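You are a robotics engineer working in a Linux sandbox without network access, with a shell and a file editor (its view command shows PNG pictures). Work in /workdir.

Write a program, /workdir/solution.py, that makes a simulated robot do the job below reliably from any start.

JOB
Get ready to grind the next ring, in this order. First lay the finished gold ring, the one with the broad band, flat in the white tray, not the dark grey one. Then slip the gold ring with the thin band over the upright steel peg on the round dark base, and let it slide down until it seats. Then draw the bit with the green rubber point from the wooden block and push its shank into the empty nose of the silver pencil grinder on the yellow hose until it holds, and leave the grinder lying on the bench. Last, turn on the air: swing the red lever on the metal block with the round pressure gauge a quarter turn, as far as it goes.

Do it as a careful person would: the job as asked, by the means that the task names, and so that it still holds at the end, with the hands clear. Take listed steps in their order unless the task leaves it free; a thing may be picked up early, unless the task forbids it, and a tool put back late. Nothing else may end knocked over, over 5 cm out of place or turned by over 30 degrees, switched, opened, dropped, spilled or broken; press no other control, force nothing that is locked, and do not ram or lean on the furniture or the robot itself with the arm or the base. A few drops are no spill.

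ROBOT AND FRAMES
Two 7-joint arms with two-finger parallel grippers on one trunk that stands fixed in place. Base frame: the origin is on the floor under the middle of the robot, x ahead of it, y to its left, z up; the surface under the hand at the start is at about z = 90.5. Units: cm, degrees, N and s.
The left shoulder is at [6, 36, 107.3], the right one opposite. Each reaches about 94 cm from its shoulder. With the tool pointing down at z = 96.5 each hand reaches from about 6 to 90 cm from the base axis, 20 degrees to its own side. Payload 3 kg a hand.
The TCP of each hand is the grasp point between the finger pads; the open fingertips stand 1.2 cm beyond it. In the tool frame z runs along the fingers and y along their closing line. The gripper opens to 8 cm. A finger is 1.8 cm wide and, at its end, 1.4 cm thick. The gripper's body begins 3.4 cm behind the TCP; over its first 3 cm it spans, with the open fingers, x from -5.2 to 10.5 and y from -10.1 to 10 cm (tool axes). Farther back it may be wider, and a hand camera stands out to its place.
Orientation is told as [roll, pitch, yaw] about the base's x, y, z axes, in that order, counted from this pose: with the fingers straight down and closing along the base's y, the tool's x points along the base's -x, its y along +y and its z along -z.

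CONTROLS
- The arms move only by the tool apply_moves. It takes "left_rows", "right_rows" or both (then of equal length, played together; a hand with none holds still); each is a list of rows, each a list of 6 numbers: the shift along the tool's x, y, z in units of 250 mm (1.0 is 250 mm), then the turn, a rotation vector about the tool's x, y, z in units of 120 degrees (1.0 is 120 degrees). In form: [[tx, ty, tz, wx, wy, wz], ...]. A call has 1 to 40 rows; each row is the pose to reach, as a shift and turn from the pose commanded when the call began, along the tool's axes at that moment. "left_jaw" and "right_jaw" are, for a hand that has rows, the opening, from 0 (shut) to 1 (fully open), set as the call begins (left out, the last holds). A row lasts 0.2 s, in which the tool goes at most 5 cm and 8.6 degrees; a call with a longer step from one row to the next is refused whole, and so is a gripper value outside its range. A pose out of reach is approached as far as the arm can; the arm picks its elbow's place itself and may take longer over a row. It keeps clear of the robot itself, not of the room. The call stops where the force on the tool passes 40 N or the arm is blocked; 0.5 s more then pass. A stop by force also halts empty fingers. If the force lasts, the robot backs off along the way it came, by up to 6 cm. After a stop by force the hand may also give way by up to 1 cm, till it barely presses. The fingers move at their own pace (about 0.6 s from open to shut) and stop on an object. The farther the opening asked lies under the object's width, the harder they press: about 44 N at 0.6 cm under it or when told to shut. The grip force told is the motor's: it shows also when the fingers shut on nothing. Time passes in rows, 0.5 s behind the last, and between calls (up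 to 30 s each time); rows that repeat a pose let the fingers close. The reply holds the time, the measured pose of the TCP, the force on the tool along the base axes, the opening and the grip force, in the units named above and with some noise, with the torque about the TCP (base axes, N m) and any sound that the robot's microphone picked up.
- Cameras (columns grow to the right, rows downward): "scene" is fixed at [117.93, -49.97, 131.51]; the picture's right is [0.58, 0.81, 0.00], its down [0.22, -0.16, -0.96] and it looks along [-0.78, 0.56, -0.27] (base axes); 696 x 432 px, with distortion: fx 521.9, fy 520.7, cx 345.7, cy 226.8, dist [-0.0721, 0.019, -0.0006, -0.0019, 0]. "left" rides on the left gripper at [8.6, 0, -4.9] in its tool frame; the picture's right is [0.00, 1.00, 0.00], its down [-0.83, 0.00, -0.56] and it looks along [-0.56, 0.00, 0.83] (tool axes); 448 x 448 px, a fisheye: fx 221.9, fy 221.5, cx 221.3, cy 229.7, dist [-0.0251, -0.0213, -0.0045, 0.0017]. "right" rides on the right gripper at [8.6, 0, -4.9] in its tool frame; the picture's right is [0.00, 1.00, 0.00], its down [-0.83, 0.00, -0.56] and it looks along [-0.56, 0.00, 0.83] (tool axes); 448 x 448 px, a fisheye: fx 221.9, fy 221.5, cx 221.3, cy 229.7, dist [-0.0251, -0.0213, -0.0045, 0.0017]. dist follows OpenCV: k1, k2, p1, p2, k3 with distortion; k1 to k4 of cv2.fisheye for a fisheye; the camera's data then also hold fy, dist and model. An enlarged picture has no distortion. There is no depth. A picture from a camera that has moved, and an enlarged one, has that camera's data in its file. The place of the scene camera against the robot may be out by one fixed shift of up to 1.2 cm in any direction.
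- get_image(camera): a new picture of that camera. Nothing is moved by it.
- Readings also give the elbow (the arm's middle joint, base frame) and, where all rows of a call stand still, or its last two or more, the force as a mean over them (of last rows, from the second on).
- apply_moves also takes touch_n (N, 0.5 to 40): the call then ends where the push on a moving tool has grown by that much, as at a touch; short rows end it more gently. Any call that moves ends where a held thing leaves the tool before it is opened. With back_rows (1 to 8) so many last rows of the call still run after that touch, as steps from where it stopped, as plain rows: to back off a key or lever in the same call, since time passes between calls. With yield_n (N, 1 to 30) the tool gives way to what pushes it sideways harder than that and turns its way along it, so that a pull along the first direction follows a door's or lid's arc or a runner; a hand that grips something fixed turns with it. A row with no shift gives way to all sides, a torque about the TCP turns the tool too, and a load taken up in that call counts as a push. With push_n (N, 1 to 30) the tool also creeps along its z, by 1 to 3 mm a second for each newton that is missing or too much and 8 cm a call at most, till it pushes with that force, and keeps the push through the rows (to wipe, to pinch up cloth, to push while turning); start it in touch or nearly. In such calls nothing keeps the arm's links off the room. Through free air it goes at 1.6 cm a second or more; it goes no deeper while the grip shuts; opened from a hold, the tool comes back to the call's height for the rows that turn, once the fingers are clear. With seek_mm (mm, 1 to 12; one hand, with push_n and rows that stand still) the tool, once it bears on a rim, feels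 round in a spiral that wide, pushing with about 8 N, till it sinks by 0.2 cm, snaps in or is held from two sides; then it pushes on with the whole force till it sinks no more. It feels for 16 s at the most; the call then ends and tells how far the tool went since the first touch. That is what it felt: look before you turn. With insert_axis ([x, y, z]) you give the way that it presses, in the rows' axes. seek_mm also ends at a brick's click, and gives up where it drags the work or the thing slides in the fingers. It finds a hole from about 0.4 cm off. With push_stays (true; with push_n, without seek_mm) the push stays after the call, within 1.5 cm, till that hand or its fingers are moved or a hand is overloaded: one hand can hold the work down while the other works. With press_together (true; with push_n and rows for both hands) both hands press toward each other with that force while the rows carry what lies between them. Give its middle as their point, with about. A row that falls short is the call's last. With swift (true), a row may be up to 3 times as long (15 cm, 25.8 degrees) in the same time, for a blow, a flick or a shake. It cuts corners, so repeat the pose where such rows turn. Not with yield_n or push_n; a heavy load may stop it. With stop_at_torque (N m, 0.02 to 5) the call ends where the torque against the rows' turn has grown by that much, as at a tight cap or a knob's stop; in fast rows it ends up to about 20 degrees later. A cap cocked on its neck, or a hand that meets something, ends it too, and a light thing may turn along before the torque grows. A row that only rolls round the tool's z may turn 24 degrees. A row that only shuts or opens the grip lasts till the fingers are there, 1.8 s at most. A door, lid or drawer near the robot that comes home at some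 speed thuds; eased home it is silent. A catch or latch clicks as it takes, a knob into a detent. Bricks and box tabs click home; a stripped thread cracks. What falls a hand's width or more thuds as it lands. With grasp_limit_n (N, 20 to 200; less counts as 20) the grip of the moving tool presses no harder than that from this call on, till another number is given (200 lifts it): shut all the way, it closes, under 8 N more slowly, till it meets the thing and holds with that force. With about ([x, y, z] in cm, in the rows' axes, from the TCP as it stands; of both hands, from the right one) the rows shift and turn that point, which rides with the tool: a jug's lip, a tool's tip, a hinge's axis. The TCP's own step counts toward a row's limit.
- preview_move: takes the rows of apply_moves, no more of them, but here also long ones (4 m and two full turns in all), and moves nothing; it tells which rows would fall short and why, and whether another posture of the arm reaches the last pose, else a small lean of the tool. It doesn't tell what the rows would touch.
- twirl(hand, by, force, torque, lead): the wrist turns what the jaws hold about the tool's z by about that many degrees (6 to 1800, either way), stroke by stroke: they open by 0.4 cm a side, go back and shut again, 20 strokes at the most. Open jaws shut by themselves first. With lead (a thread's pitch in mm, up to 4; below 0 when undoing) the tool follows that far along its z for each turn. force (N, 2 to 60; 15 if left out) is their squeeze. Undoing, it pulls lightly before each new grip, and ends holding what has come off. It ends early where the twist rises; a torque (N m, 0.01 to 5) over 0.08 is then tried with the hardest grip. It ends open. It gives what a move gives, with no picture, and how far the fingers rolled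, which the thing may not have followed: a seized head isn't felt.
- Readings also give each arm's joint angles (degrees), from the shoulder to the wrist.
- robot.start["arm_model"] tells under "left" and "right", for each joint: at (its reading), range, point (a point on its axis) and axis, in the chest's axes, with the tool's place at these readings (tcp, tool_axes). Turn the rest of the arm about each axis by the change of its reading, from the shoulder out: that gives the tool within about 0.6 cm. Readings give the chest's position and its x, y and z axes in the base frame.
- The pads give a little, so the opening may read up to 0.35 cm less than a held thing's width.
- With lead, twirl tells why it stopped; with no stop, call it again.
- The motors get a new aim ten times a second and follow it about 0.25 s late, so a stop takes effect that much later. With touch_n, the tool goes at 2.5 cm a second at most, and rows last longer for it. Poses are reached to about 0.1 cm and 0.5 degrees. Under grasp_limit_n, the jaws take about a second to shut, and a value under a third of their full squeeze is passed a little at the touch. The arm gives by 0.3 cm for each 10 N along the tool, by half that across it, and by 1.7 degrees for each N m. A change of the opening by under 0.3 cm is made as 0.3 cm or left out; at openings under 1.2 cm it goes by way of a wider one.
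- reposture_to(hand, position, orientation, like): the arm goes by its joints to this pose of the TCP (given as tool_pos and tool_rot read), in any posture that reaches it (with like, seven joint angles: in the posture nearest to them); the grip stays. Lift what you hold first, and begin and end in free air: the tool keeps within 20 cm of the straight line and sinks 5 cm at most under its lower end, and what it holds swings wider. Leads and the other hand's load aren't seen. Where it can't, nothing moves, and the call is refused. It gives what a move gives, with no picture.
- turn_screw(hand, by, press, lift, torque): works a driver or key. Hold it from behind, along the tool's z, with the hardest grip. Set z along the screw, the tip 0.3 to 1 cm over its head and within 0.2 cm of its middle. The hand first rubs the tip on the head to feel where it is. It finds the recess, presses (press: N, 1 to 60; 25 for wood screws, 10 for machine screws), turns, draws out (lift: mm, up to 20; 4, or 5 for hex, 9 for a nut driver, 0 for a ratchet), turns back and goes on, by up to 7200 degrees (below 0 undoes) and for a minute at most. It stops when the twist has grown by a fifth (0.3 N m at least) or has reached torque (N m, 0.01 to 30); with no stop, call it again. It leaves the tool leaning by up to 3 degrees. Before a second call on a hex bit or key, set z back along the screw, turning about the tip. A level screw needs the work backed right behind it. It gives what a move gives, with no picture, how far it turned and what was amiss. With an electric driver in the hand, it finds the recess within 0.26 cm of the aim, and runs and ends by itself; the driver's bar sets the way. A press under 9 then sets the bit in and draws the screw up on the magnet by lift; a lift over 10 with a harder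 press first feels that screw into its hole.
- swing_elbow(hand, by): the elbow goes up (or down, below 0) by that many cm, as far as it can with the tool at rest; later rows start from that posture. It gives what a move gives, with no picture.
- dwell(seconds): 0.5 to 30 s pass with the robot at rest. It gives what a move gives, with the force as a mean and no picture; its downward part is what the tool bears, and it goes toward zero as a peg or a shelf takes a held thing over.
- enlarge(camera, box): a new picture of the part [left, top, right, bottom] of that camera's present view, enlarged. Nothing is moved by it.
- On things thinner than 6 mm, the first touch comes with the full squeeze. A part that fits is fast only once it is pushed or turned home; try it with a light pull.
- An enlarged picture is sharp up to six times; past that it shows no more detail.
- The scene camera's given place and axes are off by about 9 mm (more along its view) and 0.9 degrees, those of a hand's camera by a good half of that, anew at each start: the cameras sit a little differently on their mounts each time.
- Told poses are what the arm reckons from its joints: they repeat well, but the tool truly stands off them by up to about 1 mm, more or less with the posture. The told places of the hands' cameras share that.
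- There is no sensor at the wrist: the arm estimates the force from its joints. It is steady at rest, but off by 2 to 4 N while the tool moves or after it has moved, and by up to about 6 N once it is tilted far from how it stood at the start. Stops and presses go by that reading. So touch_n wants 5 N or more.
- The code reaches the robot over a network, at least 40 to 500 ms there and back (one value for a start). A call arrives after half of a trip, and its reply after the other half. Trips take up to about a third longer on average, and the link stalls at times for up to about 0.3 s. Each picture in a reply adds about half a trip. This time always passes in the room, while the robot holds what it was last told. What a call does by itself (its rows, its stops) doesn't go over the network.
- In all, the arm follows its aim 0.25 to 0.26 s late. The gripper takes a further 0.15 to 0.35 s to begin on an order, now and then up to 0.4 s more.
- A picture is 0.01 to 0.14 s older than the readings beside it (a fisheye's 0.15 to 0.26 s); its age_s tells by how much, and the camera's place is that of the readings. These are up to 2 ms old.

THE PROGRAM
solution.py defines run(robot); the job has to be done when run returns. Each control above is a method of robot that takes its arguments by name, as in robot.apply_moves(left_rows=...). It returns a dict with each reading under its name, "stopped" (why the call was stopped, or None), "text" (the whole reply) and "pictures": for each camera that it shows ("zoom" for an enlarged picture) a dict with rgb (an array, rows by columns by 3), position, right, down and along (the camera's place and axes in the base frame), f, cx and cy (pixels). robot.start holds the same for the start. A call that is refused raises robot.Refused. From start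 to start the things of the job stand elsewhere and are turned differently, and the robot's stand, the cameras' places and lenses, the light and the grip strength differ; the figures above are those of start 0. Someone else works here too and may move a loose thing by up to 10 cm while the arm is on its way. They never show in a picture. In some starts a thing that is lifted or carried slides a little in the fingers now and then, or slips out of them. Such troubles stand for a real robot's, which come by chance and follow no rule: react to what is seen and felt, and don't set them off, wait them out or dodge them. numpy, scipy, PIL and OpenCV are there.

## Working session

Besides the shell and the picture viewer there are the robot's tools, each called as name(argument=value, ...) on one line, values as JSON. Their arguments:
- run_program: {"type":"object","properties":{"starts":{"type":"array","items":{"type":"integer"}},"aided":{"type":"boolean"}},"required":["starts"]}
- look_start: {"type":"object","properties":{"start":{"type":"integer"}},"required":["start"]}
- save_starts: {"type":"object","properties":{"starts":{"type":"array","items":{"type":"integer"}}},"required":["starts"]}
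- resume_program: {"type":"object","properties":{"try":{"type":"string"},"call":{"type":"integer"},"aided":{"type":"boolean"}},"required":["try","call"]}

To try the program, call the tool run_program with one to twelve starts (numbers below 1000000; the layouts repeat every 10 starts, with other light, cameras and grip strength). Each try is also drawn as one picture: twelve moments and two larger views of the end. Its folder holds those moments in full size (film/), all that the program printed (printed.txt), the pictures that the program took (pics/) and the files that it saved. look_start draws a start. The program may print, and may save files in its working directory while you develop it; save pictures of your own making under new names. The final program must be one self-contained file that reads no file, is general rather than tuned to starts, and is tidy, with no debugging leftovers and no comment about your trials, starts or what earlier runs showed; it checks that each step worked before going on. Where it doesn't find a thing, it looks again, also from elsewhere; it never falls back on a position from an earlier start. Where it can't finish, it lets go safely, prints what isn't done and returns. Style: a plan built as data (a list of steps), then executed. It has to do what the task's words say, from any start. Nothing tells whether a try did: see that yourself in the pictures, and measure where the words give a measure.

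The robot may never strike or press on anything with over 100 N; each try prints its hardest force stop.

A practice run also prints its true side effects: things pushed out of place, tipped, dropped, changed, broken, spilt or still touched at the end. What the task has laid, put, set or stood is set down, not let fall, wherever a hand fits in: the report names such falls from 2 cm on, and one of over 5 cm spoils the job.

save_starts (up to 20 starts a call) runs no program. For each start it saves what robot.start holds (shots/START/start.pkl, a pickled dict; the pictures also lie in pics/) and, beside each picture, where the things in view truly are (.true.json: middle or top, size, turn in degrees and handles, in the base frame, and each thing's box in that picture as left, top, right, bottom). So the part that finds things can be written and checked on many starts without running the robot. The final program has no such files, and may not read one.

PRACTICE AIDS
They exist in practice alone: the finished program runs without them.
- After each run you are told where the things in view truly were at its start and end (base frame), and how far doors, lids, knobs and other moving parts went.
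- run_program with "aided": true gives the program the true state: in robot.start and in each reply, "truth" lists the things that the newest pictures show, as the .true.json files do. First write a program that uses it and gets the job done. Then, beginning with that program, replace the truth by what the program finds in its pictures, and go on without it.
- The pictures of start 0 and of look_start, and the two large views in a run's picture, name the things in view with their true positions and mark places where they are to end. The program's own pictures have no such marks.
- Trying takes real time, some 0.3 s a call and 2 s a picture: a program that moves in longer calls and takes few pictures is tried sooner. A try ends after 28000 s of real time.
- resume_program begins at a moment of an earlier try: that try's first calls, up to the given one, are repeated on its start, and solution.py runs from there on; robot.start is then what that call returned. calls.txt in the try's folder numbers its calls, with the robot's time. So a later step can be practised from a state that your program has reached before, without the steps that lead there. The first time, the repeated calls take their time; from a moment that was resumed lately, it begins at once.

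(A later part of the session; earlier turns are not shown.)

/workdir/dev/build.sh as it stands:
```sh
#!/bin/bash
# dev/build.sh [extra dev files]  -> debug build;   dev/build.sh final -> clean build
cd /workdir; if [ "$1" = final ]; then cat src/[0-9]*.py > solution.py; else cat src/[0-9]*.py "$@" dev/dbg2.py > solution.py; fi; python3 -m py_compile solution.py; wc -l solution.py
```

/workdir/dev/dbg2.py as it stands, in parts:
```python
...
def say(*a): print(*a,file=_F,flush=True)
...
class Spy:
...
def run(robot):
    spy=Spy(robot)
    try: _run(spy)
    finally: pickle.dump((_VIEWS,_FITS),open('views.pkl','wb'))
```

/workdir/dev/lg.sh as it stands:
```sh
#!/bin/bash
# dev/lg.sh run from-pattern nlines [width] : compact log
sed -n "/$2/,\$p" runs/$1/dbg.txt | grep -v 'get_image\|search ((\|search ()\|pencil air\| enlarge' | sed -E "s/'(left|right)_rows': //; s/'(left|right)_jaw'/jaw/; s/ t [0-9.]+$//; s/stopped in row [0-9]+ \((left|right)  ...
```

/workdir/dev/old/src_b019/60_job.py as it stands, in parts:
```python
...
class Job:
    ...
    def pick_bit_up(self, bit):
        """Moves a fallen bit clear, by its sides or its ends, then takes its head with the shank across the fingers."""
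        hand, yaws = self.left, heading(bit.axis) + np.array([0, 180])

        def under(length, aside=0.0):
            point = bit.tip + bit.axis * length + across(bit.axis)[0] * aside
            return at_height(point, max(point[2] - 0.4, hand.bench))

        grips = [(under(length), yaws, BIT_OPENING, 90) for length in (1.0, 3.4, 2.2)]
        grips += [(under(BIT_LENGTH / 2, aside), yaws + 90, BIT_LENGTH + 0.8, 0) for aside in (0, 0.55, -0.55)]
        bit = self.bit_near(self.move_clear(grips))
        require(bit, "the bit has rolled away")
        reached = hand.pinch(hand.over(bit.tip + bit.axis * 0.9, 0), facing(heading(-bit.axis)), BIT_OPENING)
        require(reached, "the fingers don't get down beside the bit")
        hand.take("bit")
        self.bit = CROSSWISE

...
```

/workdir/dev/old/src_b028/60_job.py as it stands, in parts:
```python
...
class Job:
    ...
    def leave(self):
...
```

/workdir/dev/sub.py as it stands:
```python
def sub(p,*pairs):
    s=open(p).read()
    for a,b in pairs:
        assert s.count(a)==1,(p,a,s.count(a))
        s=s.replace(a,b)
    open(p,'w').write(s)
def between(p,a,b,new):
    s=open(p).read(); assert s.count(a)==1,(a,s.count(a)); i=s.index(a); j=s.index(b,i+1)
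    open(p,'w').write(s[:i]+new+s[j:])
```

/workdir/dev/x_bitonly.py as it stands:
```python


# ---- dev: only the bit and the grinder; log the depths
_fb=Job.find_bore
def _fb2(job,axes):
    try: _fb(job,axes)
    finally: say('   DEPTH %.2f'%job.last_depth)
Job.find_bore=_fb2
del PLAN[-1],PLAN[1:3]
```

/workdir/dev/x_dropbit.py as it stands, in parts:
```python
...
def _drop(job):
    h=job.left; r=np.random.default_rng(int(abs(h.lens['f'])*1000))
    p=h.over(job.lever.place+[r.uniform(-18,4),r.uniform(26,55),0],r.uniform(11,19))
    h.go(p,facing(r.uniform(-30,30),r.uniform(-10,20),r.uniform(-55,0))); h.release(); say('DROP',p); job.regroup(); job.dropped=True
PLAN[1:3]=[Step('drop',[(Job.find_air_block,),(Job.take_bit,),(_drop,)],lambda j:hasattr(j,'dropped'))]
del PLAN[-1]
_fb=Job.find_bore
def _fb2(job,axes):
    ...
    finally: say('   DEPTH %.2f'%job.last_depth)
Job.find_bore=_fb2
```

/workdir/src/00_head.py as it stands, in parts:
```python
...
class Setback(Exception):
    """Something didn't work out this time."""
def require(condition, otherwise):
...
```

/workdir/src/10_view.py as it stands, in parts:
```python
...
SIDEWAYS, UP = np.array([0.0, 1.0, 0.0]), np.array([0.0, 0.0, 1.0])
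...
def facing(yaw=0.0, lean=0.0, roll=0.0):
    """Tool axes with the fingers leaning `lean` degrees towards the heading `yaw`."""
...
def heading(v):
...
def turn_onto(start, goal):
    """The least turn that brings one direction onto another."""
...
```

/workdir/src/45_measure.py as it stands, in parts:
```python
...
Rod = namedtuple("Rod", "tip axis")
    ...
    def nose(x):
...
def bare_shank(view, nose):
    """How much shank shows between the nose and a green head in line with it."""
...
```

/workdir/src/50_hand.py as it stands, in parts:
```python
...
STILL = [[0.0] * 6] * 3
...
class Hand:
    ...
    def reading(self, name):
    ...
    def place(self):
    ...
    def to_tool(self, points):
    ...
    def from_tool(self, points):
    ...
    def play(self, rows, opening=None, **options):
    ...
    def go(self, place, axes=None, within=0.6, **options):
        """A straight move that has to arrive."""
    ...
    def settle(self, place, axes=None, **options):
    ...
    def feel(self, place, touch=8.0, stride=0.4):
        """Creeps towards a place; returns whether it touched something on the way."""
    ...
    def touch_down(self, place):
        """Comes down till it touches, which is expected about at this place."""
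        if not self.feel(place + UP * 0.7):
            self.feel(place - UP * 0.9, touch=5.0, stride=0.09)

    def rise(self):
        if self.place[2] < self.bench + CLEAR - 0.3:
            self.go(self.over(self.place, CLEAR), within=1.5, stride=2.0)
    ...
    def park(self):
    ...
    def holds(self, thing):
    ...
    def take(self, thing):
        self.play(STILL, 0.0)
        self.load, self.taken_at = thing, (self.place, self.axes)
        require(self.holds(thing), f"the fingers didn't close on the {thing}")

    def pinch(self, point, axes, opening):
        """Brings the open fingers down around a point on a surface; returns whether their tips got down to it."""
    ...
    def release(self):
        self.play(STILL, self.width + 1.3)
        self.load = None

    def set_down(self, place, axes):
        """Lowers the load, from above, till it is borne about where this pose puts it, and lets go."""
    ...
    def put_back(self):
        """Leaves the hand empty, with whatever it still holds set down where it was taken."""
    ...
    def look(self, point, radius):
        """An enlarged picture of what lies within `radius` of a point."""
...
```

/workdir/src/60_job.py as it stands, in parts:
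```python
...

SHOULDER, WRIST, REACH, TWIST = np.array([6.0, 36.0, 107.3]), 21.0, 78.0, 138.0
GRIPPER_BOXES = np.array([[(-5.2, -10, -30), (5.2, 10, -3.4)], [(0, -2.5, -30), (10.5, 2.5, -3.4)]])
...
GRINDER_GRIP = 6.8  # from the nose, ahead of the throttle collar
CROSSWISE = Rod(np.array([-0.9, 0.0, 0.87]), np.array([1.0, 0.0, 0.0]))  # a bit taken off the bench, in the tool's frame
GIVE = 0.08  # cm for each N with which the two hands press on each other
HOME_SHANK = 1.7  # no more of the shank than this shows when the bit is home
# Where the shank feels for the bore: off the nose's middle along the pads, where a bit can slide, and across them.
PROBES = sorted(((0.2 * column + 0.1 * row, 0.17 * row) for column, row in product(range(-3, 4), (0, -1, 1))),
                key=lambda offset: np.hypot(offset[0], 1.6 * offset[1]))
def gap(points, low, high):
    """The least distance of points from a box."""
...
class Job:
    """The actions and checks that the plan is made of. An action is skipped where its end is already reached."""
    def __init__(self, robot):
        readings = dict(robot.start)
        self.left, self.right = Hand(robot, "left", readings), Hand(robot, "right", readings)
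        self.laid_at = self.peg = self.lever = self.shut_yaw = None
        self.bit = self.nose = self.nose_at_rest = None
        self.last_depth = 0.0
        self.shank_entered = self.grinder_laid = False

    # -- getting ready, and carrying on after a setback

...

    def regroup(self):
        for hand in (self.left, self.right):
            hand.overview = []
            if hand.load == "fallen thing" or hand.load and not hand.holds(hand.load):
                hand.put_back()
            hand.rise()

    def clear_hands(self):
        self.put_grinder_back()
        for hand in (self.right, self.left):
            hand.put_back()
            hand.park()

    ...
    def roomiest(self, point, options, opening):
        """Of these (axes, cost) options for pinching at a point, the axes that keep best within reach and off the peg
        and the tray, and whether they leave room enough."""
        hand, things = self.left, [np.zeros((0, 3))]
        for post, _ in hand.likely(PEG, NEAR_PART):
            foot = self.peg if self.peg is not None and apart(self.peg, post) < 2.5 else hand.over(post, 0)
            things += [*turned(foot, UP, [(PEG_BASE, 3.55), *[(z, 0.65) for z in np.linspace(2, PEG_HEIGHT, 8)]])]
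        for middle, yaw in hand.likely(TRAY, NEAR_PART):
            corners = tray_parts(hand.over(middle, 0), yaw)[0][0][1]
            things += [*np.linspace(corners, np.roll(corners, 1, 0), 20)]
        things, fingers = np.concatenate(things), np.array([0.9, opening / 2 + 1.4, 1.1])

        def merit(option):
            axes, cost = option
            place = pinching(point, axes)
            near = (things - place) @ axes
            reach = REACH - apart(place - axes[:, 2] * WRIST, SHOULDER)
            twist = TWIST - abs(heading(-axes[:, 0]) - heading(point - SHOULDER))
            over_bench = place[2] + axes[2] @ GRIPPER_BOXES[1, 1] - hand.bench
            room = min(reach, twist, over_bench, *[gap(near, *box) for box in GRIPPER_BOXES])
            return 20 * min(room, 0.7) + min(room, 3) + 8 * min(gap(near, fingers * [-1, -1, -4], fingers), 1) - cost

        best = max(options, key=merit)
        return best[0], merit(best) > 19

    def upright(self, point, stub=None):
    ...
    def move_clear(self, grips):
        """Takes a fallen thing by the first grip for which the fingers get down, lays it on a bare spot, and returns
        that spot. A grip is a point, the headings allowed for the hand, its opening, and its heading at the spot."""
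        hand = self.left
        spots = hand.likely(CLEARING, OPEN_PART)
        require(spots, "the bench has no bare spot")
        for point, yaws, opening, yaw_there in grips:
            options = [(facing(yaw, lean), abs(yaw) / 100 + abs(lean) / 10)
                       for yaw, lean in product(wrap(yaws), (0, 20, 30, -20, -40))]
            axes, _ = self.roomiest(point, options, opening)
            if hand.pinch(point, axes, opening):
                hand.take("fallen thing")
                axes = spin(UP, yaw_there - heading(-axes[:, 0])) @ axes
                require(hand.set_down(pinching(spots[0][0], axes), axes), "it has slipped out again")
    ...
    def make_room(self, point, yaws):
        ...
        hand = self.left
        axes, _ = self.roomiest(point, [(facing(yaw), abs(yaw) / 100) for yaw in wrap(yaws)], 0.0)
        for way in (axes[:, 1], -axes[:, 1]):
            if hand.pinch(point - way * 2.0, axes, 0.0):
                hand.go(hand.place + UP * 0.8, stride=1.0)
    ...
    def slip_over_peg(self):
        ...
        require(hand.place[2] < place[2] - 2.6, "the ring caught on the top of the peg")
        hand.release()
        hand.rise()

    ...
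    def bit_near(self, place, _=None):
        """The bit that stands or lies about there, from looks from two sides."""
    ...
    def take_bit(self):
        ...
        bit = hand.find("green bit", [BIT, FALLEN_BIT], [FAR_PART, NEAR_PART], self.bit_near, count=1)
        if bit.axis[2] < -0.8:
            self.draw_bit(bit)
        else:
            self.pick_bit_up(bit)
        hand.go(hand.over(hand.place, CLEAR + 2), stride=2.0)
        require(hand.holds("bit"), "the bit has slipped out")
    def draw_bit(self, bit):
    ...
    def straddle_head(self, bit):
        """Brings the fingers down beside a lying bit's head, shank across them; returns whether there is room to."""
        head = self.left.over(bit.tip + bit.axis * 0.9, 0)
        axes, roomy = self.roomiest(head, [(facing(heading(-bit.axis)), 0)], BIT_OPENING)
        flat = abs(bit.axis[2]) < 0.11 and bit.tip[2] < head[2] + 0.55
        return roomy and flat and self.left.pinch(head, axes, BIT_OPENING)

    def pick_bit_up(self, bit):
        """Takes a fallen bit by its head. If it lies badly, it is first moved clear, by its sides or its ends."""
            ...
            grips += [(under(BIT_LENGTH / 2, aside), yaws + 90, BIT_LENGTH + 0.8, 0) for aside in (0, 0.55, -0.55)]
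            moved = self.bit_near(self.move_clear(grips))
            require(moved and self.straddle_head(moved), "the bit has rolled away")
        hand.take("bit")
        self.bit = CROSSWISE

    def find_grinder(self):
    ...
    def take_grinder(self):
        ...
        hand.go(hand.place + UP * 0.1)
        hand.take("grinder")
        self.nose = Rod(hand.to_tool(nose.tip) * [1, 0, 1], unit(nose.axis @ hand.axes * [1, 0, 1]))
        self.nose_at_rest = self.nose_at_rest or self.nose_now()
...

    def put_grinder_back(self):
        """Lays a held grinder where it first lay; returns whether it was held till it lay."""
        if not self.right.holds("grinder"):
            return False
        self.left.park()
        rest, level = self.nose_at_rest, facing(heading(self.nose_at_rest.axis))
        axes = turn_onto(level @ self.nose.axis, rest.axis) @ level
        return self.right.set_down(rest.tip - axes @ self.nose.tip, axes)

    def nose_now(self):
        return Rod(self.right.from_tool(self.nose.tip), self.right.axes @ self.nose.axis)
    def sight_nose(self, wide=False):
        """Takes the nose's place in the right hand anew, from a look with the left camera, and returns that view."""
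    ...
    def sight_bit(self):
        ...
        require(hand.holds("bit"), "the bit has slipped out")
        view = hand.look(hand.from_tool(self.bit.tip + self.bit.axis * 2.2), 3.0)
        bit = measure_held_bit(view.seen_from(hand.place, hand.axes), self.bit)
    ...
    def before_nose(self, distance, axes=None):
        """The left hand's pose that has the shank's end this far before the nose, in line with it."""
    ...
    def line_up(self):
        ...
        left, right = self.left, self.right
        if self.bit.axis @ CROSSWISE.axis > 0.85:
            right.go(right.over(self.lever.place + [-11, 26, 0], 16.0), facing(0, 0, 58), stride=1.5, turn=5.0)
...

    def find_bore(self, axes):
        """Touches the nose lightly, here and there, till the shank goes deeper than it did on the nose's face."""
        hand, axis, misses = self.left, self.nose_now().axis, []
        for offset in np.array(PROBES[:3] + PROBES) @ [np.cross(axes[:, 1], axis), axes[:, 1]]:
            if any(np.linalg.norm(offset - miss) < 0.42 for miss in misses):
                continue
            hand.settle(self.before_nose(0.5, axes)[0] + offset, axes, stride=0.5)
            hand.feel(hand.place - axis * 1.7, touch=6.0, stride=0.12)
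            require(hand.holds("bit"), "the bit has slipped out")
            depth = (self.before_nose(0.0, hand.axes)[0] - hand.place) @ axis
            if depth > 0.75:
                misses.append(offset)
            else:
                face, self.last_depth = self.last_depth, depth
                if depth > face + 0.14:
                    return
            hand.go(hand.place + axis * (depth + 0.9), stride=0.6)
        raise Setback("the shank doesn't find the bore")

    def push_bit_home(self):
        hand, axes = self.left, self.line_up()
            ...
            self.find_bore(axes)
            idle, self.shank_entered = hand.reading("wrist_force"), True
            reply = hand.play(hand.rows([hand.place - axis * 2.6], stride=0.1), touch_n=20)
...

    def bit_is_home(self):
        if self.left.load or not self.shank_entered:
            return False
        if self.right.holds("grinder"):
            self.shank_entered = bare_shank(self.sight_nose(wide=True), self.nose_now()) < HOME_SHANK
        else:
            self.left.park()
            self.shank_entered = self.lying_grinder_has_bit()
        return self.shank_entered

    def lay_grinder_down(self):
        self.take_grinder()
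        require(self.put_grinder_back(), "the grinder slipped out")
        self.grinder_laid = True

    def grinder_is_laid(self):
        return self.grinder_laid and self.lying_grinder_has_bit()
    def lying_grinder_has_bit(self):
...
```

```bash
cd /workdir && cat > /tmp/ed.py <<'E'
exec(open('dev/sub.py').read())
J='src/60_job.py'
between(J,"CROSSWISE = Rod(","GIVE =","CROSSWISE, CROSSWISE_DEPTH = np.array([1.0, 0.0, 0.0]), 0.95  # how a bit taken off the bench lies in the tool's frame\n")
between(J,"    def regroup(self):","    def clear_hands(",'''    def regroup(self):
        """A bit held across the fingers shifts unseen, so after a setback it is set down and taken anew."""
        for hand in (self.left, self.right):
            hand.overview = []
            hand.rise()
        if not self.right.holds("grinder"):
            self.right.put_back()
        if self.left.load and not (self.left.holds("ring") or self.left.holds("bit") and self.bit.axis is not CROSSWISE):
            self.clear_hands()

''')
between(J,"    def find_bore(self, axes):","    def push_bit_home(",'''    def find_bore(self, axes):
        """Touches the nose lightly, here and there, till the shank goes deeper than it does on the nose's face."""
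        hand, axis, face, misses = self.left, self.nose_now().axis, [0.08], []
        for offset in np.array(PROBES[:3] + PROBES) @ [np.cross(axes[:, 1], axis), axes[:, 1]]:
            if any(np.linalg.norm(offset - miss) < 0.42 for miss in misses):
                continue
            hand.settle(self.before_nose(0.5, axes)[0] + offset, axes, stride=0.5)
            hand.feel(hand.place - axis * 1.7, touch=6.0, stride=0.12)
            require(hand.holds("bit"), "the bit has slipped out")
            depth = (self.before_nose(0.0, hand.axes)[0] - hand.place) @ axis
            if depth > 0.75:
                misses.append(offset)
            elif depth < np.median(face) + 0.19:
                face.append(depth)
            else:
                return
            hand.go(hand.place + axis * (depth + 0.9), stride=0.6)
        raise Setback("the shank doesn't find the bore")

''')
between(J,"    def bit_is_home(self):","    def grinder_is_laid(",'''    def bit_is_home(self):
        if self.left.load or not self.bit_let_go:
            return False
        if self.right.holds("grinder") and bare_shank(self.sight_nose(wide=True), self.nose_now()) < HOME_SHANK:
            return True
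        self.clear_hands()
        self.bit_let_go = self.lying_grinder_has_bit()
        return self.bit_let_go

    def lay_grinder_down(self):
        if not self.grinder_laid:
            self.take_grinder()
            self.put_grinder_back()
        require(self.grinder_laid, "the grinder slipped out")

''')
between(J,"    def put_grinder_back(self):","    def nose_now(",'''    def put_grinder_back(self):
        """Lays a held grinder where it first lay."""
        if self.right.holds("grinder"):
            self.left.park()
            rest, level = self.nose_at_rest, facing(heading(self.nose_at_rest.axis))
            axes = turn_onto(level @ self.nose.axis, rest.axis) @ level
            self.grinder_laid = self.right.set_down(rest.tip - axes @ self.nose.tip, axes)

''')
sub(J,
("        self.last_depth = 0.0\n",""),
("self.shank_entered = self.grinder_laid = False","self.bit_let_go = self.grinder_laid = False"),
('idle, self.shank_entered = hand.reading("wrist_force"), True','idle = hand.reading("wrist_force")'),
("            hand.release()\n        finally:","            self.bit_let_go = True\n            hand.release()\n        finally:"),
('        hand.take("grinder")\n','        self.grinder_laid = False\n        hand.take("grinder")\n'),
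("        self.bit = CROSSWISE\n","        self.bit = Rod(np.array([hand.to_tool(bit.tip)[0], 0.0, CROSSWISE_DEPTH]), CROSSWISE)\n"),
('''            moved = self.bit_near(self.move_clear(grips))
            require(moved and self.straddle_head(moved), "the bit has rolled away")
''','''            bit = self.bit_near(self.move_clear(grips))
            require(bit and self.straddle_head(bit), "the bit has rolled away")
'''),
("if self.bit.axis @ CROSSWISE.axis > 0.85:","if self.bit.axis is CROSSWISE:"),
('''        view = hand.look(hand.from_tool(self.bit.tip''','''        if self.bit.axis is CROSSWISE:
            return True
        view = hand.look(hand.from_tool(self.bit.tip'''),
("HOME_SHANK = 1.7","HOME_SHANK = 1.8"),
("21.0, 78.0, 138.0","21.0, 77.0, 138.0"),
("and the tray, and whether they leave room enough.","and the tray, and the room that they leave."),
('''        def merit(option):
            axes, cost = option
''','''        def rated(axes, cost):
'''),
('''            return 20 * min(room, 0.7) + min(room, 3) + 8 * min(gap(near, fingers * [-1, -1, -4], fingers), 1) - cost

        best = max(options, key=merit)
        return best[0], merit(best) > 19
''','''            elbow_room = gap(near, fingers * [-1, -1, -4], fingers)
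            return 20 * min(room, 0.7) + min(room, 3) + 8 * min(elbow_room, 1) - cost, axes, min(room, elbow_room)

        return max((rated(*option) for option in options), key=lambda rating: rating[0])[1:]
'''.replace('elbow_room','finger_room')),
('''            axes, _ = self.roomiest(point, options, opening)
            if hand.pinch(point, axes, opening):''','''            axes, room = self.roomiest(point, options, opening)
            require(room >= 0, "what has fallen is out of reach")
            if hand.pinch(point, axes, opening):'''),
("axes, roomy = self.roomiest(head","axes, room = self.roomiest(head"),
("return roomy and flat","return room > 0.6 and flat"),
)
sub('src/50_hand.py',
('''            self.feel(place - UP * 0.9, touch=5.0, stride=0.09)
''','''            self.feel(place - UP * 0.9, touch=5.0, stride=0.09)
            if self.place[2] > place[2] + 0.13:
                self.feel(place - UP * 0.9, touch=7.0, stride=0.09)
'''),
('''"""Comes down till it touches, which is expected about at this place."""''','''"""Comes down till it touches, which is expected about at this place; an early touch is tried more firmly."""'''),
('''        self.play(STILL, self.width + 1.3)
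        self.load = None
''','''        opening = self.width + 1.3
        require(any(not self.play(STILL, opening)["stopped"] for _ in range(3)), "the fingers don't open")
        self.load = None
'''),
('''        self.play(STILL, 0.0)
''','''        self.play(STILL, 0.0)
'''))
for f in ('dev/x_dropbit.py','dev/x_bitonly.py'):
    s=open(f).read(); i=s.index('_fb=Job.find_bore'); j=s.index('Job.find_bore=_fb2')+len('Job.find_bore=_fb2\n'); open(f,'w').write(s[:i]+s[j:])
open('dev/dbg2.py','a').write('''_bn=Job.before_nose
def _bn2(job,distance,axes=None):
    r=_bn(job,distance,axes)
    if distance==0: say('   DEPTH %.2f'%((r[0]-job.left.place)@job.nose_now().axis),'off',(job.left.place-r[0])@np.array([np.cross(axes[:,1],job.nose_now().axis),axes[:,1]]).T)
    return r
Job.before_nose=_bn2
''')
E
python3 /tmp/ed.py && dev/build.sh dev/x_dropbit.py && sed -n '/def roomiest/,/def upright/p' src/60_job.py
```

```text
1594 solution.py
    def roomiest(self, point, options, opening):
        """Of these (axes, cost) options for pinching at a point, the axes that keep best within reach and off the peg
        and the tray, and the room that they leave."""
        hand, things = self.left, [np.zeros((0, 3))]
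        for post, _ in hand.likely(PEG, NEAR_PART):
            foot = self.peg if self.peg is not None and apart(self.peg, post) < 2.5 else hand.over(post, 0)
            things += [*turned(foot, UP, [(PEG_BASE, 3.55), *[(z, 0.65) for z in np.linspace(2, PEG_HEIGHT, 8)]])]
        for middle, yaw in hand.likely(TRAY, NEAR_PART):
            corners = tray_parts(hand.over(middle, 0), yaw)[0][0][1]
            things += [*np.linspace(corners, np.roll(corners, 1, 0), 20)]
        things, fingers = np.concatenate(things), np.array([0.9, opening / 2 + 1.4, 1.1])

        def rated(axes, cost):
            place = pinching(point, axes)
            near = (things - place) @ axes
            reach = REACH - apart(place - axes[:, 2] * WRIST, SHOULDER)
            twist = TWIST - abs(heading(-axes[:, 0]) - heading(point - SHOULDER))
            over_bench = place[2] + axes[2] @ GRIPPER_BOXES[1, 1] - hand.bench
            room = min(reach, twist, over_bench, *[gap(near, *box) for box in GRIPPER_BOXES])
            finger_room = gap(near, fingers * [-1, -1, -4], fingers)
            return 20 * min(room, 0.7) + min(room, 3) + 8 * min(finger_room, 1) - cost, axes, min(room, finger_room)

        return max((rated(*option) for option in options), key=lambda rating: rating[0])[1:]

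    def upright(self, point, stub=None):
```

```bash
cd /workdir && cat > /tmp/ed.py <<'E'
exec(open('dev/sub.py').read())
J='src/60_job.py'
sub(J,
('''            require(room >= 0, "what has fallen is out of reach")
            if hand.pinch(point, axes, opening):''','''            if room >= 0 and hand.pinch(point, axes, opening):'''),
("        axes, _ = self.roomiest(point, [(facing(yaw), abs(yaw) / 100)","        axes, room = self.roomiest(point, [(facing(yaw), abs(yaw) / 100)"),
("            if hand.pinch(point - way * 2.0, axes, 0.0):","            if room > 0.6 and hand.pinch(point - way * 2.0, axes, 0.0):"),
("CROSSWISE, CROSSWISE_DEPTH = np.array([1.0, 0.0, 0.0]), 0.95  # how a bit taken off the bench lies in the tool's frame\n",
 "CROSSWISE_DEPTH = 0.95  # how far beyond the TCP a bit taken off the bench lies across the fingers\n"),
("        self.bit = Rod(np.array([hand.to_tool(bit.tip)[0], 0.0, CROSSWISE_DEPTH]), CROSSWISE)\n",
 "        self.bit = Rod(np.array([hand.to_tool(bit.tip)[0], 0.0, CROSSWISE_DEPTH]), np.array([1.0, 0.0, 0.0]))\n"),
('''        if bit.axis[2] < -0.8:
            self.draw_bit(bit)
        else:
            self.pick_bit_up(bit)
''','''        self.crosswise = bit.axis[2] > -0.8
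        if self.crosswise:
            self.pick_bit_up(bit)
        else:
            self.draw_bit(bit)
'''),
("self.bit_let_go = self.grinder_laid = False","self.crosswise = self.bit_let_go = self.grinder_laid = False"),
('''self.left.holds("bit") and self.bit.axis is not CROSSWISE''','''self.left.holds("bit") and not self.crosswise'''),
('''        if self.bit.axis is CROSSWISE:
            return True''','''        if self.crosswise:
            return True'''),
("if self.bit.axis is CROSSWISE:","if self.crosswise:"),
)
sub('dev/x_dropbit.py',("h.go(p,facing","job.k=0; h.go(p,facing"))
E
python3 /tmp/ed.py && dev/build.sh dev/x_dropbit.py
```

```text
1594 solution.py
```

run_program(starts=[56,57,58], aided=true)

```text
start 56: the program ran to its end; ended at 246 s after 127 calls; force stops 0; side effects: none; picture: runs/031_start56/film.png
truly, at the start (base frame, cm): broad cast ring middle [46.5, 23.2, 90.8], turned 10.0 degrees; white ring tray top [46.1, 33.8, 90.8], turned -8.0 degrees; rough ring middle [45.7, -5.8, 90.7], turned 51.0 degrees; steel ring peg top [44.6, 5.2, 94.4], turned 47.0 degrees; pencil air grinder middle [62.5, -5.2, 91.5], turned 80.0 degrees; red air cock middle [69.0, -28.7, 96.7], turned to 0.0 degrees (shut 0.0, open 90.0); wooden ring stick middle [66.8, 31.0, 91.6], turned 94.0 degrees; white ring tray middle [46.1, 33.8, 91.3], turned -8.0 degrees; red rouge bar middle [75.0, 24.0, 91.6], turned 100.0 degrees; cotton polishing mop middle [71.0, -45.5, 102.0], turned to 0.0 degrees (shut 0.0, open 360.0); yellow polishing cloth middle [75.2, 45.3, 90.6], its own corners [[84.0, 36.8, 90.6], [83.6, 53.6, 90.7], [66.9, 53.4, 90.8], [67.2, 36.7, 90.6]], 100% lying open; white felt bob middle [81.0, 15.0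, 93.5], turned 90.0 degrees; steel ring peg middle [44.6, 5.2, 94.7], turned 47.0 degrees; yellow grinder hose middle [71.3, -16.8, 91.8]
truly, at the end (base frame, cm): broad cast ring middle [46.5, 23.2, 90.8], turned 10.0 degrees; white ring tray top [46.1, 33.8, 90.8], turned -8.0 degrees; rough ring middle [45.7, -5.8, 90.7], turned 51.0 degrees; steel ring peg top [44.6, 5.2, 94.4], turned 47.0 degrees; pencil air grinder middle [62.5, -5.0, 91.5], turned 78.0 degrees; red air cock middle [69.0, -28.7, 96.7], turned to 0.0 degrees (shut 0.0, open 90.0); white ring tray middle [46.1, 33.8, 91.3], turned -8.0 degrees; wooden ring stick middle [66.8, 31.0, 91.6], turned 94.0 degrees; vice jaw middle [38.2, -57.0, 97.5], slid to -0.0 (shut 0.0, open 8.0); red rouge bar middle [75.0, 24.0, 91.6], turned 100.0 degrees; vice screw bar middle [30.7, -57.0, 95.1], turned to -0.0 degrees (shut 0.0, open 200.0); yellow polishing cloth middle [75.2, 45.3, 90.6], its own corners [[84.0, 36.8, 90.6], [83.6, 53.6, 90.7], [66.9, 53.4, 90.8], [67.2, 36.7, 90.6]], 100% lying open; cotton polishing mop middle [71.0, -45.5, 102.0], turned to 0.0 degrees (shut 0.0, open 360.0); steel ring peg middle [44.6, 5.2, 94.7], turned 47.0 degrees; white felt bob middle [81.0, 15.0, 93.5], turned 90.0 degrees; blow gun trigger middle [67.2, 3.7, 91.4], turned to -0.0 degrees (shut 0.0, open 14.0)
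truly, parts that move: red air cock turns from 0 (shut) to 90 (open) degrees: 0 at the start, 0 to 0 on the way, 0 at the end; cotton polishing mop turns from 0 (shut) to 360 (open) degrees: 0 at the start, 0 to 0 on the way, 0 at the end; vice jaw slides from 0 (shut) to 80 (open) mm: -0 at the start, -0 to -0 on the way, -0 at the end; vice screw bar turns from 0 (shut) to 200 (open) degrees: -0 at the start, -0 to -0 on the way, -0 at the end; blow gun trigger turns from 0 (shut) to 14 (open) degrees: -0 at the start, -0 to -0 on the way, -0 at the end; knurled throttle collar turns from 0 (shut) to 90 (open) degrees: 0 at the start, 0 to 0 on the way, 0 at the end; press ram slides from 0 (shut) to 42 (open) mm: 0 at the start, 0 to 0 on the way, 0 at the end; bench scale tare button slides from 0 (shut) to 2 (open) mm: -0 at the start, -0 to -0 on the way, -0 at the end
All done.

start 57: the program ran to its end; ended at 380 s after 178 calls; force stops 0; side effects: none; picture: runs/031_start57/film.png
truly, at the start (base frame, cm): broad cast ring middle [35.0, 40.0, 90.8], turned 12.0 degrees; white ring tray top [50.0, 41.6, 90.8], turned -80.0 degrees; rough ring middle [53.2, 6.7, 90.7], turned -176.0 degrees; steel ring peg top [45.9, 25.5, 94.4], turned 102.0 degrees; pencil air grinder middle [57.5, -5.2, 91.5], turned 80.0 degrees; red air cock middle [64.0, -28.8, 96.7], turned to 0.0 degrees (shut 0.0, open 90.0); steel ring peg middle [45.9, 25.5, 94.7], turned 102.0 degrees; wooden ring stick middle [61.8, 31.0, 91.6], turned 94.0 degrees; white ring tray middle [50.0, 41.6, 91.3], turned -80.0 degrees; red rouge bar middle [70.0, 24.0, 91.6], turned 100.0 degrees; knurled throttle collar middle [55.2, -5.1, 91.4], turned to 0.0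 degrees (shut 0.0, open 90.0); white felt bob middle [76.0, 15.0, 93.5], turned 90.0 degrees; yellow grinder hose middle [66.2, -16.8, 91.8]; yellow polishing cloth middle [70.2, 45.2, 90.6], its own corners [[79.0, 36.8, 90.6], [78.6, 53.5, 90.7], [61.9, 53.3, 90.8], [62.2, 36.7, 90.6]], 100% lying open; blow gun trigger middle [62.2, 3.7, 91.4], turned to -0.0 degrees (shut 0.0, open 14.0); green rubber point middle [76.1, 9.1, 93.6], turned 90.0 degrees
truly, at the end (base frame, cm): broad cast ring middle [35.0, 40.0, 90.8], turned 12.0 degrees; white ring tray top [50.0, 41.6, 90.8], turned -80.0 degrees; rough ring middle [53.2, 6.7, 90.7], turned -176.0 degrees; steel ring peg top [45.9, 25.5, 94.4], turned 102.0 degrees; pencil air grinder middle [57.5, -5.2, 91.4], turned 78.0 degrees; red air cock middle [64.0, -28.8, 96.7], turned to 0.0 degrees (shut 0.0, open 90.0); white ring tray middle [50.0, 41.6, 91.3], turned -80.0 degrees; steel ring peg middle [45.9, 25.5, 94.7], turned 102.0 degrees; wooden ring stick middle [61.8, 31.0, 91.6], turned 94.0 degrees; red rouge bar middle [70.0, 24.0, 91.6], turned 100.0 degrees; yellow polishing cloth middle [70.2, 45.2, 90.6], its own corners [[79.0, 36.8, 90.6], [78.6, 53.5, 90.7], [61.9, 53.3, 90.8], [62.2, 36.7, 90.6]], 100% lying open; vice jaw middle [33.2, -57.0, 97.5], slid to -0.0 (shut 0.0, open 8.0); cotton polishing mop middle [66.0, -45.6, 102.0], turned to 0.0 degrees (shut 0.0, open 360.0); vice screw bar middle [25.7, -57.0, 95.1], turned to -0.0 degrees (shut 0.0, open 200.0); white felt bob middle [76.1, 15.3, 93.5], turned 91.0 degrees; blow gun trigger middle [62.3, 3.5, 91.4], turned to -0.0 degrees (shut 0.0, open 14.0)
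truly, parts that move: red air cock turns from 0 (shut) to 90 (open) degrees: 0 at the start, 0 to 0 on the way, 0 at the end; knurled throttle collar turns from 0 (shut) to 90 (open) degrees: 0 at the start, 0 to 0.1 on the way, 0.1 at the end; blow gun trigger turns from 0 (shut) to 14 (open) degrees: -0 at the start, -0 to -0 on the way, -0 at the end; vice jaw slides from 0 (shut) to 80 (open) mm: -0 at the start, -0 to -0 on the way, -0 at the end; cotton polishing mop turns from 0 (shut) to 360 (open) degrees: 0 at the start, 0 to 0 on the way, 0 at the end; vice screw bar turns from 0 (shut) to 200 (open) degrees: -0 at the start, -0 to -0 on the way, -0 at the end; press ram slides from 0 (shut) to 42 (open) mm: 0 at the start, 0 to 0 on the way, 0 at the end; bench scale tare button slides from 0 (shut) to 2 (open) mm: -0 at the start, -0 to -0 on the way, -0 at the end
All done.

start 58: the program ran to its end; ended at 468 s after 222 calls; force stops 0; side effects: none; picture: runs/031_start58/film.png
truly, at the start (base frame, cm): broad cast ring middle [46.5, 13.9, 90.8], turned 70.0 degrees; white ring tray top [48.2, 33.0, 90.8], turned -158.0 degrees; rough ring middle [49.8, 2.9, 90.7], turned 125.0 degrees; steel ring peg top [36.9, 1.9, 94.4], turned 91.0 degrees; pencil air grinder middle [57.5, -10.2, 91.5], turned 80.0 degrees; red air cock middle [64.0, -33.8, 96.7], turned to 0.0 degrees (shut 0.0, open 90.0); yellow grinder hose middle [66.2, -21.8, 91.8]; knurled throttle collar middle [55.2, -10.1, 91.4], turned to 0.0 degrees (shut 0.0, open 90.0); cotton polishing mop middle [66.0, -50.6, 102.0], turned to 0.0 degrees (shut 0.0, open 360.0); blue blow gun hose middle [71.8, -9.8, 91.0]; wooden ring stick middle [61.8, 26.0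, 91.6], turned 94.0 degrees; blow gun trigger middle [62.2, -1.3, 91.4], turned to -0.0 degrees (shut 0.0, open 14.0); blue blow gun middle [64.6, 1.5, 91.4], turned 90.0 degrees; red rouge bar middle [70.0, 19.0, 91.6], turned 100.0 degrees; white felt bob middle [76.0, 10.0, 93.5], turned 90.0 degrees; white ring tray middle [48.2, 33.0, 91.3], turned -158.0 degrees
truly, at the end (base frame, cm): broad cast ring middle [46.5, 13.9, 90.8], turned 70.0 degrees; white ring tray top [48.2, 33.0, 90.8], turned -158.0 degrees; rough ring middle [49.8, 3.0, 90.7], turned 126.0 degrees; steel ring peg top [36.9, 1.9, 94.4], turned 91.0 degrees; pencil air grinder middle [57.5, -10.3, 91.4], turned 81.0 degrees; red air cock middle [64.0, -33.8, 96.7], turned to 0.0 degrees (shut 0.0, open 90.0); white ring tray middle [48.2, 33.0, 91.3], turned -158.0 degrees; wooden ring stick middle [61.8, 26.0, 91.6], turned 94.0 degrees; yellow polishing cloth middle [70.2, 40.2, 90.6], its own corners [[79.0, 31.8, 90.6], [78.6, 48.5, 90.7], [61.9, 48.3, 90.8], [62.2, 31.7, 90.6]], 100% lying open; red rouge bar middle [70.0, 19.0, 91.6], turned 100.0 degrees; cotton polishing mop middle [66.0, -50.6, 102.0], turned to 0.0 degrees (shut 0.0, open 360.0); vice jaw middle [33.2, -62.0, 97.5], slid to -0.0 (shut 0.0, open 8.0); vice screw bar middle [25.7, -62.0, 95.1], turned to -0.0 degrees (shut 0.0, open 200.0); white felt bob middle [76.0, 10.0, 93.5], turned 93.0 degrees; press ram middle [83.0, 56.0, 104.2], slid to 0.0 (shut 0.0, open 4.2); steel ring peg middle [36.9, 1.9, 94.7], turned 91.0 degrees
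truly, parts that move: red air cock turns from 0 (shut) to 90 (open) degrees: 0 at the start, 0 to 0 on the way, 0 at the end; knurled throttle collar turns from 0 (shut) to 90 (open) degrees: 0 at the start, 0 to 0.4 on the way, 0.4 at the end; cotton polishing mop turns from 0 (shut) to 360 (open) degrees: 0 at the start, 0 to 0 on the way, 0 at the end; blow gun trigger turns from 0 (shut) to 14 (open) degrees: -0 at the start, -0 to -0 on the way, -0 at the end; vice jaw slides from 0 (shut) to 80 (open) mm: -0 at the start, -0 to -0 on the way, -0 at the end; vice screw bar turns from 0 (shut) to 200 (open) degrees: -0 at the start, -0 to -0 on the way, -0 at the end; press ram slides from 0 (shut) to 42 (open) mm: 0 at the start, 0 to 0 on the way, 0 at the end; bench scale tare button slides from 0 (shut) to 2 (open) mm: -0 at the start, -0 to -0 on the way, -0 at the end
Setback while trying to push the green bit into the grinder's nose: the left hand stopped: stopped in row 3 (left hand): the held thing left the tool; the commanded pose is now the measured one
All done.
```

```bash
cd /workdir && for s in 56 57 58; do echo == $s; grep 'DEPTH\|!!!\|bare_shank\|snap' runs/031_start$s/dbg.txt | cut -c1-100; done; dev/lg.sh 031_start58 DROP 400 | grep -B45 -m1 '!!!' | grep -v 'measure_\|green_sp' | tail -32 | cut -c1-130
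```

```text
== 56
   DEPTH 0.34 off [-0.04  0.03]
111 L {'touch_n': 20, 'left_rows': 27} [65.96, 0.28, 107.11] [-55.3, -2.8, 0.5] F[-0.2, -2.3, -0.3] 
    bare_shank 1.60
== 57
   DEPTH -0.08 off [ 0.08 -0.08]
   DEPTH 0.22 off [-0.2   0.03]
161 L {'touch_n': 20, 'left_rows': 27} [60.82, 0.4, 107.19] [-55.3, -1.4, 0.8] F[20.9, -1.4, -2.5] w
    bare_shank 1.60
== 58
!!! the left hand stopped: stopped in row 3 (left hand): the held thing left the tool; the commanded
   DEPTH 0.41 off [-0.06  0.04]
206 L {'touch_n': 20, 'left_rows': 26} [60.64, -4.39, 106.88] [-54.9, -1.1, 1.2] F[21.9, -1.9, 0.0] 
    bare_shank 1.58
99 L {'touch_n': 8.0 6} [63.27 6.39 92.71] [-0.3 0.2 85.5] F[-1.0 1.9 4.6] w1.55  
100 L {'touch_n': 5.0 22} [63.25 6.36 92.76] [-0.7 0.3 85.5] F[0.0 -0.7 0.9] w1.58 TOUCH
101 L {'touch_n': 7.0 23} [63.24 6.33 92.72] [-0.5 0.0 85.6] F[1.3 0.2 -0.5] w1.57 TOUCH
102 L {7} [63.26 6.42 102.85] [0.0 0.1 85.6] F[0.5 -0.8 -1.7] w1.57  
103 L {2 jaw: 0.2} [63.35 7.51 102.82] [0.0 0.1 85.6] F[-0.4 -1.1 -0.2] w1.57  
104 L {'touch_n': 8.0 19} [63.32 7.45 94.27] [0.0 0.1 85.6] F[0.9 -0.6 -1.7] w1.57  
105 L {'touch_n': 8.0 6} [63.43 7.57 92.61] [-0.2 0.2 85.6] F[0.4 0.7 3.2] w1.57  
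106 L {'touch_n': 5.0 21} [63.44 7.56 92.63] [-0.5 0.3 85.6] F[1.2 -1.0 2.2] w1.58 TOUCH
107 L {'touch_n': 7.0 21} [63.43 7.53 92.63] [-0.4 0.0 85.7] F[1.6 -0.7 0.1] w1.57 TOUCH
108 L {7} [63.45 7.52 102.83] [-0.4 0.0 85.7] F[0.1 1.1 -2.1] w1.57  
109 L {14 jaw: 0.61} [63.35 7.58 102.83] [0.1 0.2 -4.9] F[0.7 -0.1 -2.5] w4.87  
110 L {'touch_n': 8.0 19} [63.33 7.69 94.27] [0.1 0.2 -4.8] F[1.6 0.5 0.4] w4.87  
111 L {'touch_n': 8.0 6} [63.33 7.71 92.43] [0.1 0.2 -4.8] F[0.8 -0.3 -0.4] w4.87  
112 L {'touch_n': 5.0 19} [63.33 7.62 91.75] [0.1 0.2 -4.8] F[0.4 -0.1 -0.2] w4.87 TOUCH
113 L {3 jaw: 0.0} [63.32 7.61 91.75] [0.1 0.2 -4.8] F[0.6 -0.5 -0.4] w3.99   T [63.3 7.6 90.9] 92
114 L {7} [63.26 7.67 102.85] [0.1 0.2 -4.8] F[0.5 -0.5 -0.4] w3.99   T [63.2 7.6 102.0] 92
115 L {6} [52.57 9.5 102.87] [0.1 0.0 0.2] F[1.0 -1.6 -0.8] w3.99   T [52.6 9.5 102.0] 92
116 L {'touch_n': 8.0 28} [52.49 9.45 92.42] [0.1 0.0 0.1] F[1.2 -1.0 -0.9] w3.99   T [52.5 9.4 91.5] 92
117 L {'touch_n': 5.0 19} [52.47 9.43 91.74] [0.1 0.0 0.2] F[1.7 -1.5 -1.4] w3.99 TOUCH T [52.5 9.4 90.9] 92
118 L {3 jaw: 0.66} [52.47 9.42 91.75] [0.1 0.0 0.1] F[1.2 -1.3 -1.1] w5.29   T [52.5 9.4 90.8] 90
119 L {7} [52.46 9.45 102.85] [0.1 0.0 0.1] F[0.8 -0.7 -1.3] w5.29  
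120 L {10 jaw: 0.31} [49.91 10.98 103.02] [0.1 -15.2 -64.7] F[0.2 -1.0 -1.1] w2.49  
122 L {11 jaw: 0.31} [49.94 11.0 103.05] [0.0 -14.9 5.3] F[0.6 -1.3 -0.6] w2.49  
124 L {13 jaw: 0.2} [52.45 10.6 102.87] [0.0 -0.1 90.3] F[0.0 0.3 -1.5] w1.6  
125 L {'touch_n': 8.0 19} [52.43 10.53 94.23] [0.0 0.0 90.2] F[0.2 0.0 -0.8] w1.6  
126 L {'touch_n': 8.0 6} [52.45 10.55 92.47] [0.0 0.0 90.2] F[1.1 -0.1 0.0] w1.6  
127 L {'touch_n': 5.0 19} [52.48 10.52 91.74] [0.0 0.0 90.2] F[-0.1 -0.2 -0.2] w1.6 TOUCH
128 L {3 jaw: 0.0} [52.48 10.52 91.74] [0.0 0.0 90.2] F[-0.1 -0.1 0.0] w0.5   T [52.5 9.4 90.9] 90
129 L {8} [52.49 10.56 104.9] [0.0 0.0 90.2] F[1.1 -0.4 -1.3] w0.5   T [52.5 9.4 104.1] 90
130 L {4} [52.51 10.58 110.87] [0.0 0.0 90.2] F[0.1 0.4 0.3] w0.5   T [52.5 9.4 110.0] 90
131 L {14} [52.43 15.71 111.13] [-0.2 0.3 70.3] F[-0.3 -1.6 -0.4] w0.0 stopped in row 3 (left hand): the held thing left the tool;
!!! the left hand stopped: stopped in row 3 (left hand): the held thing left the tool; the commanded pose is now the measured one
```

```bash
cd /workdir && python3 - <<'E'
exec(open('dev/sub.py').read())
sub('dev/dbg2.py',("    spy=Spy(robot)\n","    spy=Spy(robot)\n    if len(robot.start.get('pictures') or [])<2:\n        spy.start={**robot.dwell(seconds=.5),'pictures':{s:robot.get_image(camera=s)['pictures'][s] for s in ('left','right')}}\n"))
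E
cat dev/x_bitonly.py; dev/build.sh dev/x_bitonly.py; grep -B3 DROP runs/028_start5[67]/dbg.txt | cut -c1-100
```

```text
# ---- dev: only the bit and the grinder; log the depths
del PLAN[-1],PLAN[1:3]
1591 solution.py
runs/028_start56/dbg.txt-      T green rubber point [68.0, 8.6, 102.2] 51
runs/028_start56/dbg.txt-66 L {'left_rows': 3, 'left_jaw': 0.23} [68.81, 9.45, 103.13] [-52.7, -13.0
runs/028_start56/dbg.txt-      T green rubber point [71.0, 10.2, 90.8] 90
runs/028_start56/dbg.txt:DROP [ 68.75   9.38 103.21]
--
runs/028_start57/dbg.txt-      T green rubber point [63.0, 8.8, 102.5] 51
runs/028_start57/dbg.txt-65 L {'left_rows': 3, 'left_jaw': 0.23} [63.6, 9.45, 103.2] [-52.6, -12.8, 
runs/028_start57/dbg.txt-      T green rubber point [66.5, 15.8, 91.5] 116
runs/028_start57/dbg.txt:DROP [ 63.55   9.47 103.19]
```

resume_program(try="028_start56", call=67, aided=true)

```text
start 56: the program ran to its end; ended at 724 s after 305 calls; force stops 0; side effects: none; picture: runs/032_start56/film.png
truly, at the start (base frame, cm): broad cast ring middle [46.5, 23.2, 90.8], turned 10.0 degrees; white ring tray top [46.1, 33.8, 90.8], turned -8.0 degrees; rough ring middle [45.7, -5.8, 90.7], turned 51.0 degrees; steel ring peg top [44.6, 5.2, 94.4], turned 47.0 degrees; pencil air grinder middle [62.5, -5.2, 91.5], turned 80.0 degrees; red air cock middle [69.0, -28.7, 96.7], turned to 0.0 degrees (shut 0.0, open 90.0); wooden ring stick middle [66.8, 31.0, 91.6], turned 94.0 degrees; white ring tray middle [46.1, 33.8, 91.3], turned -8.0 degrees; red rouge bar middle [75.0, 24.0, 91.6], turned 100.0 degrees; cotton polishing mop middle [71.0, -45.5, 102.0], turned to 0.0 degrees (shut 0.0, open 360.0); yellow polishing cloth middle [75.2, 45.3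, 90.6], its own corners [[84.0, 36.8, 90.6], [83.6, 53.6, 90.7], [66.9, 53.4, 90.8], [67.2, 36.7, 90.6]], 100% lying open; white felt bob middle [81.0, 15.0, 93.5], turned 90.0 degrees; steel ring peg middle [44.6, 5.2, 94.7], turned 47.0 degrees; yellow grinder hose middle [71.3, -16.8, 91.8]
truly, at the end (base frame, cm): broad cast ring middle [46.5, 23.2, 90.8], turned 10.0 degrees; white ring tray top [46.1, 33.8, 90.8], turned -8.0 degrees; rough ring middle [45.7, -5.8, 90.7], turned 51.0 degrees; steel ring peg top [44.6, 5.2, 94.4], turned 47.0 degrees; pencil air grinder middle [62.7, -5.2, 91.4], turned 85.0 degrees; red air cock middle [69.0, -28.7, 96.7], turned to 0.0 degrees (shut 0.0, open 90.0); white ring tray middle [46.1, 33.8, 91.3], turned -8.0 degrees; wooden ring stick middle [66.8, 31.0, 91.6], turned 94.0 degrees; vice jaw middle [38.2, -57.0, 97.5], slid to -0.0 (shut 0.0, open 8.0); red rouge bar middle [75.0, 24.0, 91.6], turned 100.0 degrees; vice screw bar middle [30.7, -57.0, 95.1], turned to -0.0 degrees (shut 0.0, open 200.0); yellow polishing cloth middle [75.2, 45.3, 90.6], its own corners [[84.0, 36.8, 90.6], [83.6, 53.6, 90.7], [66.9, 53.4, 90.8], [67.2, 36.7, 90.6]], 100% lying open; cotton polishing mop middle [71.0, -45.5, 102.0], turned to 0.0 degrees (shut 0.0, open 360.0); steel ring peg middle [44.6, 5.2, 94.7], turned 47.0 degrees; white felt bob middle [81.0, 15.2, 93.5], turned 91.0 degrees; blow gun trigger middle [66.7, 3.5, 91.4], turned to -0.0 degrees (shut 0.0, open 14.0)
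truly, parts that move: red air cock turns from 0 (shut) to 90 (open) degrees: 0 at the start, 0 to 0 on the way, 0 at the end; cotton polishing mop turns from 0 (shut) to 360 (open) degrees: 0 at the start, 0 to 0 on the way, 0 at the end; vice jaw slides from 0 (shut) to 80 (open) mm: -0 at the start, -0 to -0 on the way, -0 at the end; vice screw bar turns from 0 (shut) to 200 (open) degrees: -0 at the start, -0 to -0 on the way, -0 at the end; blow gun trigger turns from 0 (shut) to 14 (open) degrees: -0 at the start, -0 to -0 on the way, -0 at the end; knurled throttle collar turns from 0 (shut) to 90 (open) degrees: 0 at the start, 0 to 0.1 on the way, 0 at the end; press ram slides from 0 (shut) to 42 (open) mm: 0 at the start, 0 to 0 on the way, 0 at the end; bench scale tare button slides from 0 (shut) to 2 (open) mm: -0 at the start, -0 to -0 on the way, -0 at the end
Setback while trying to push the green bit into the grinder's nose: the fingers don't get down beside what has fallen
Setback while trying to push the green bit into the grinder's nose: the shank doesn't find the bore
All done.
```

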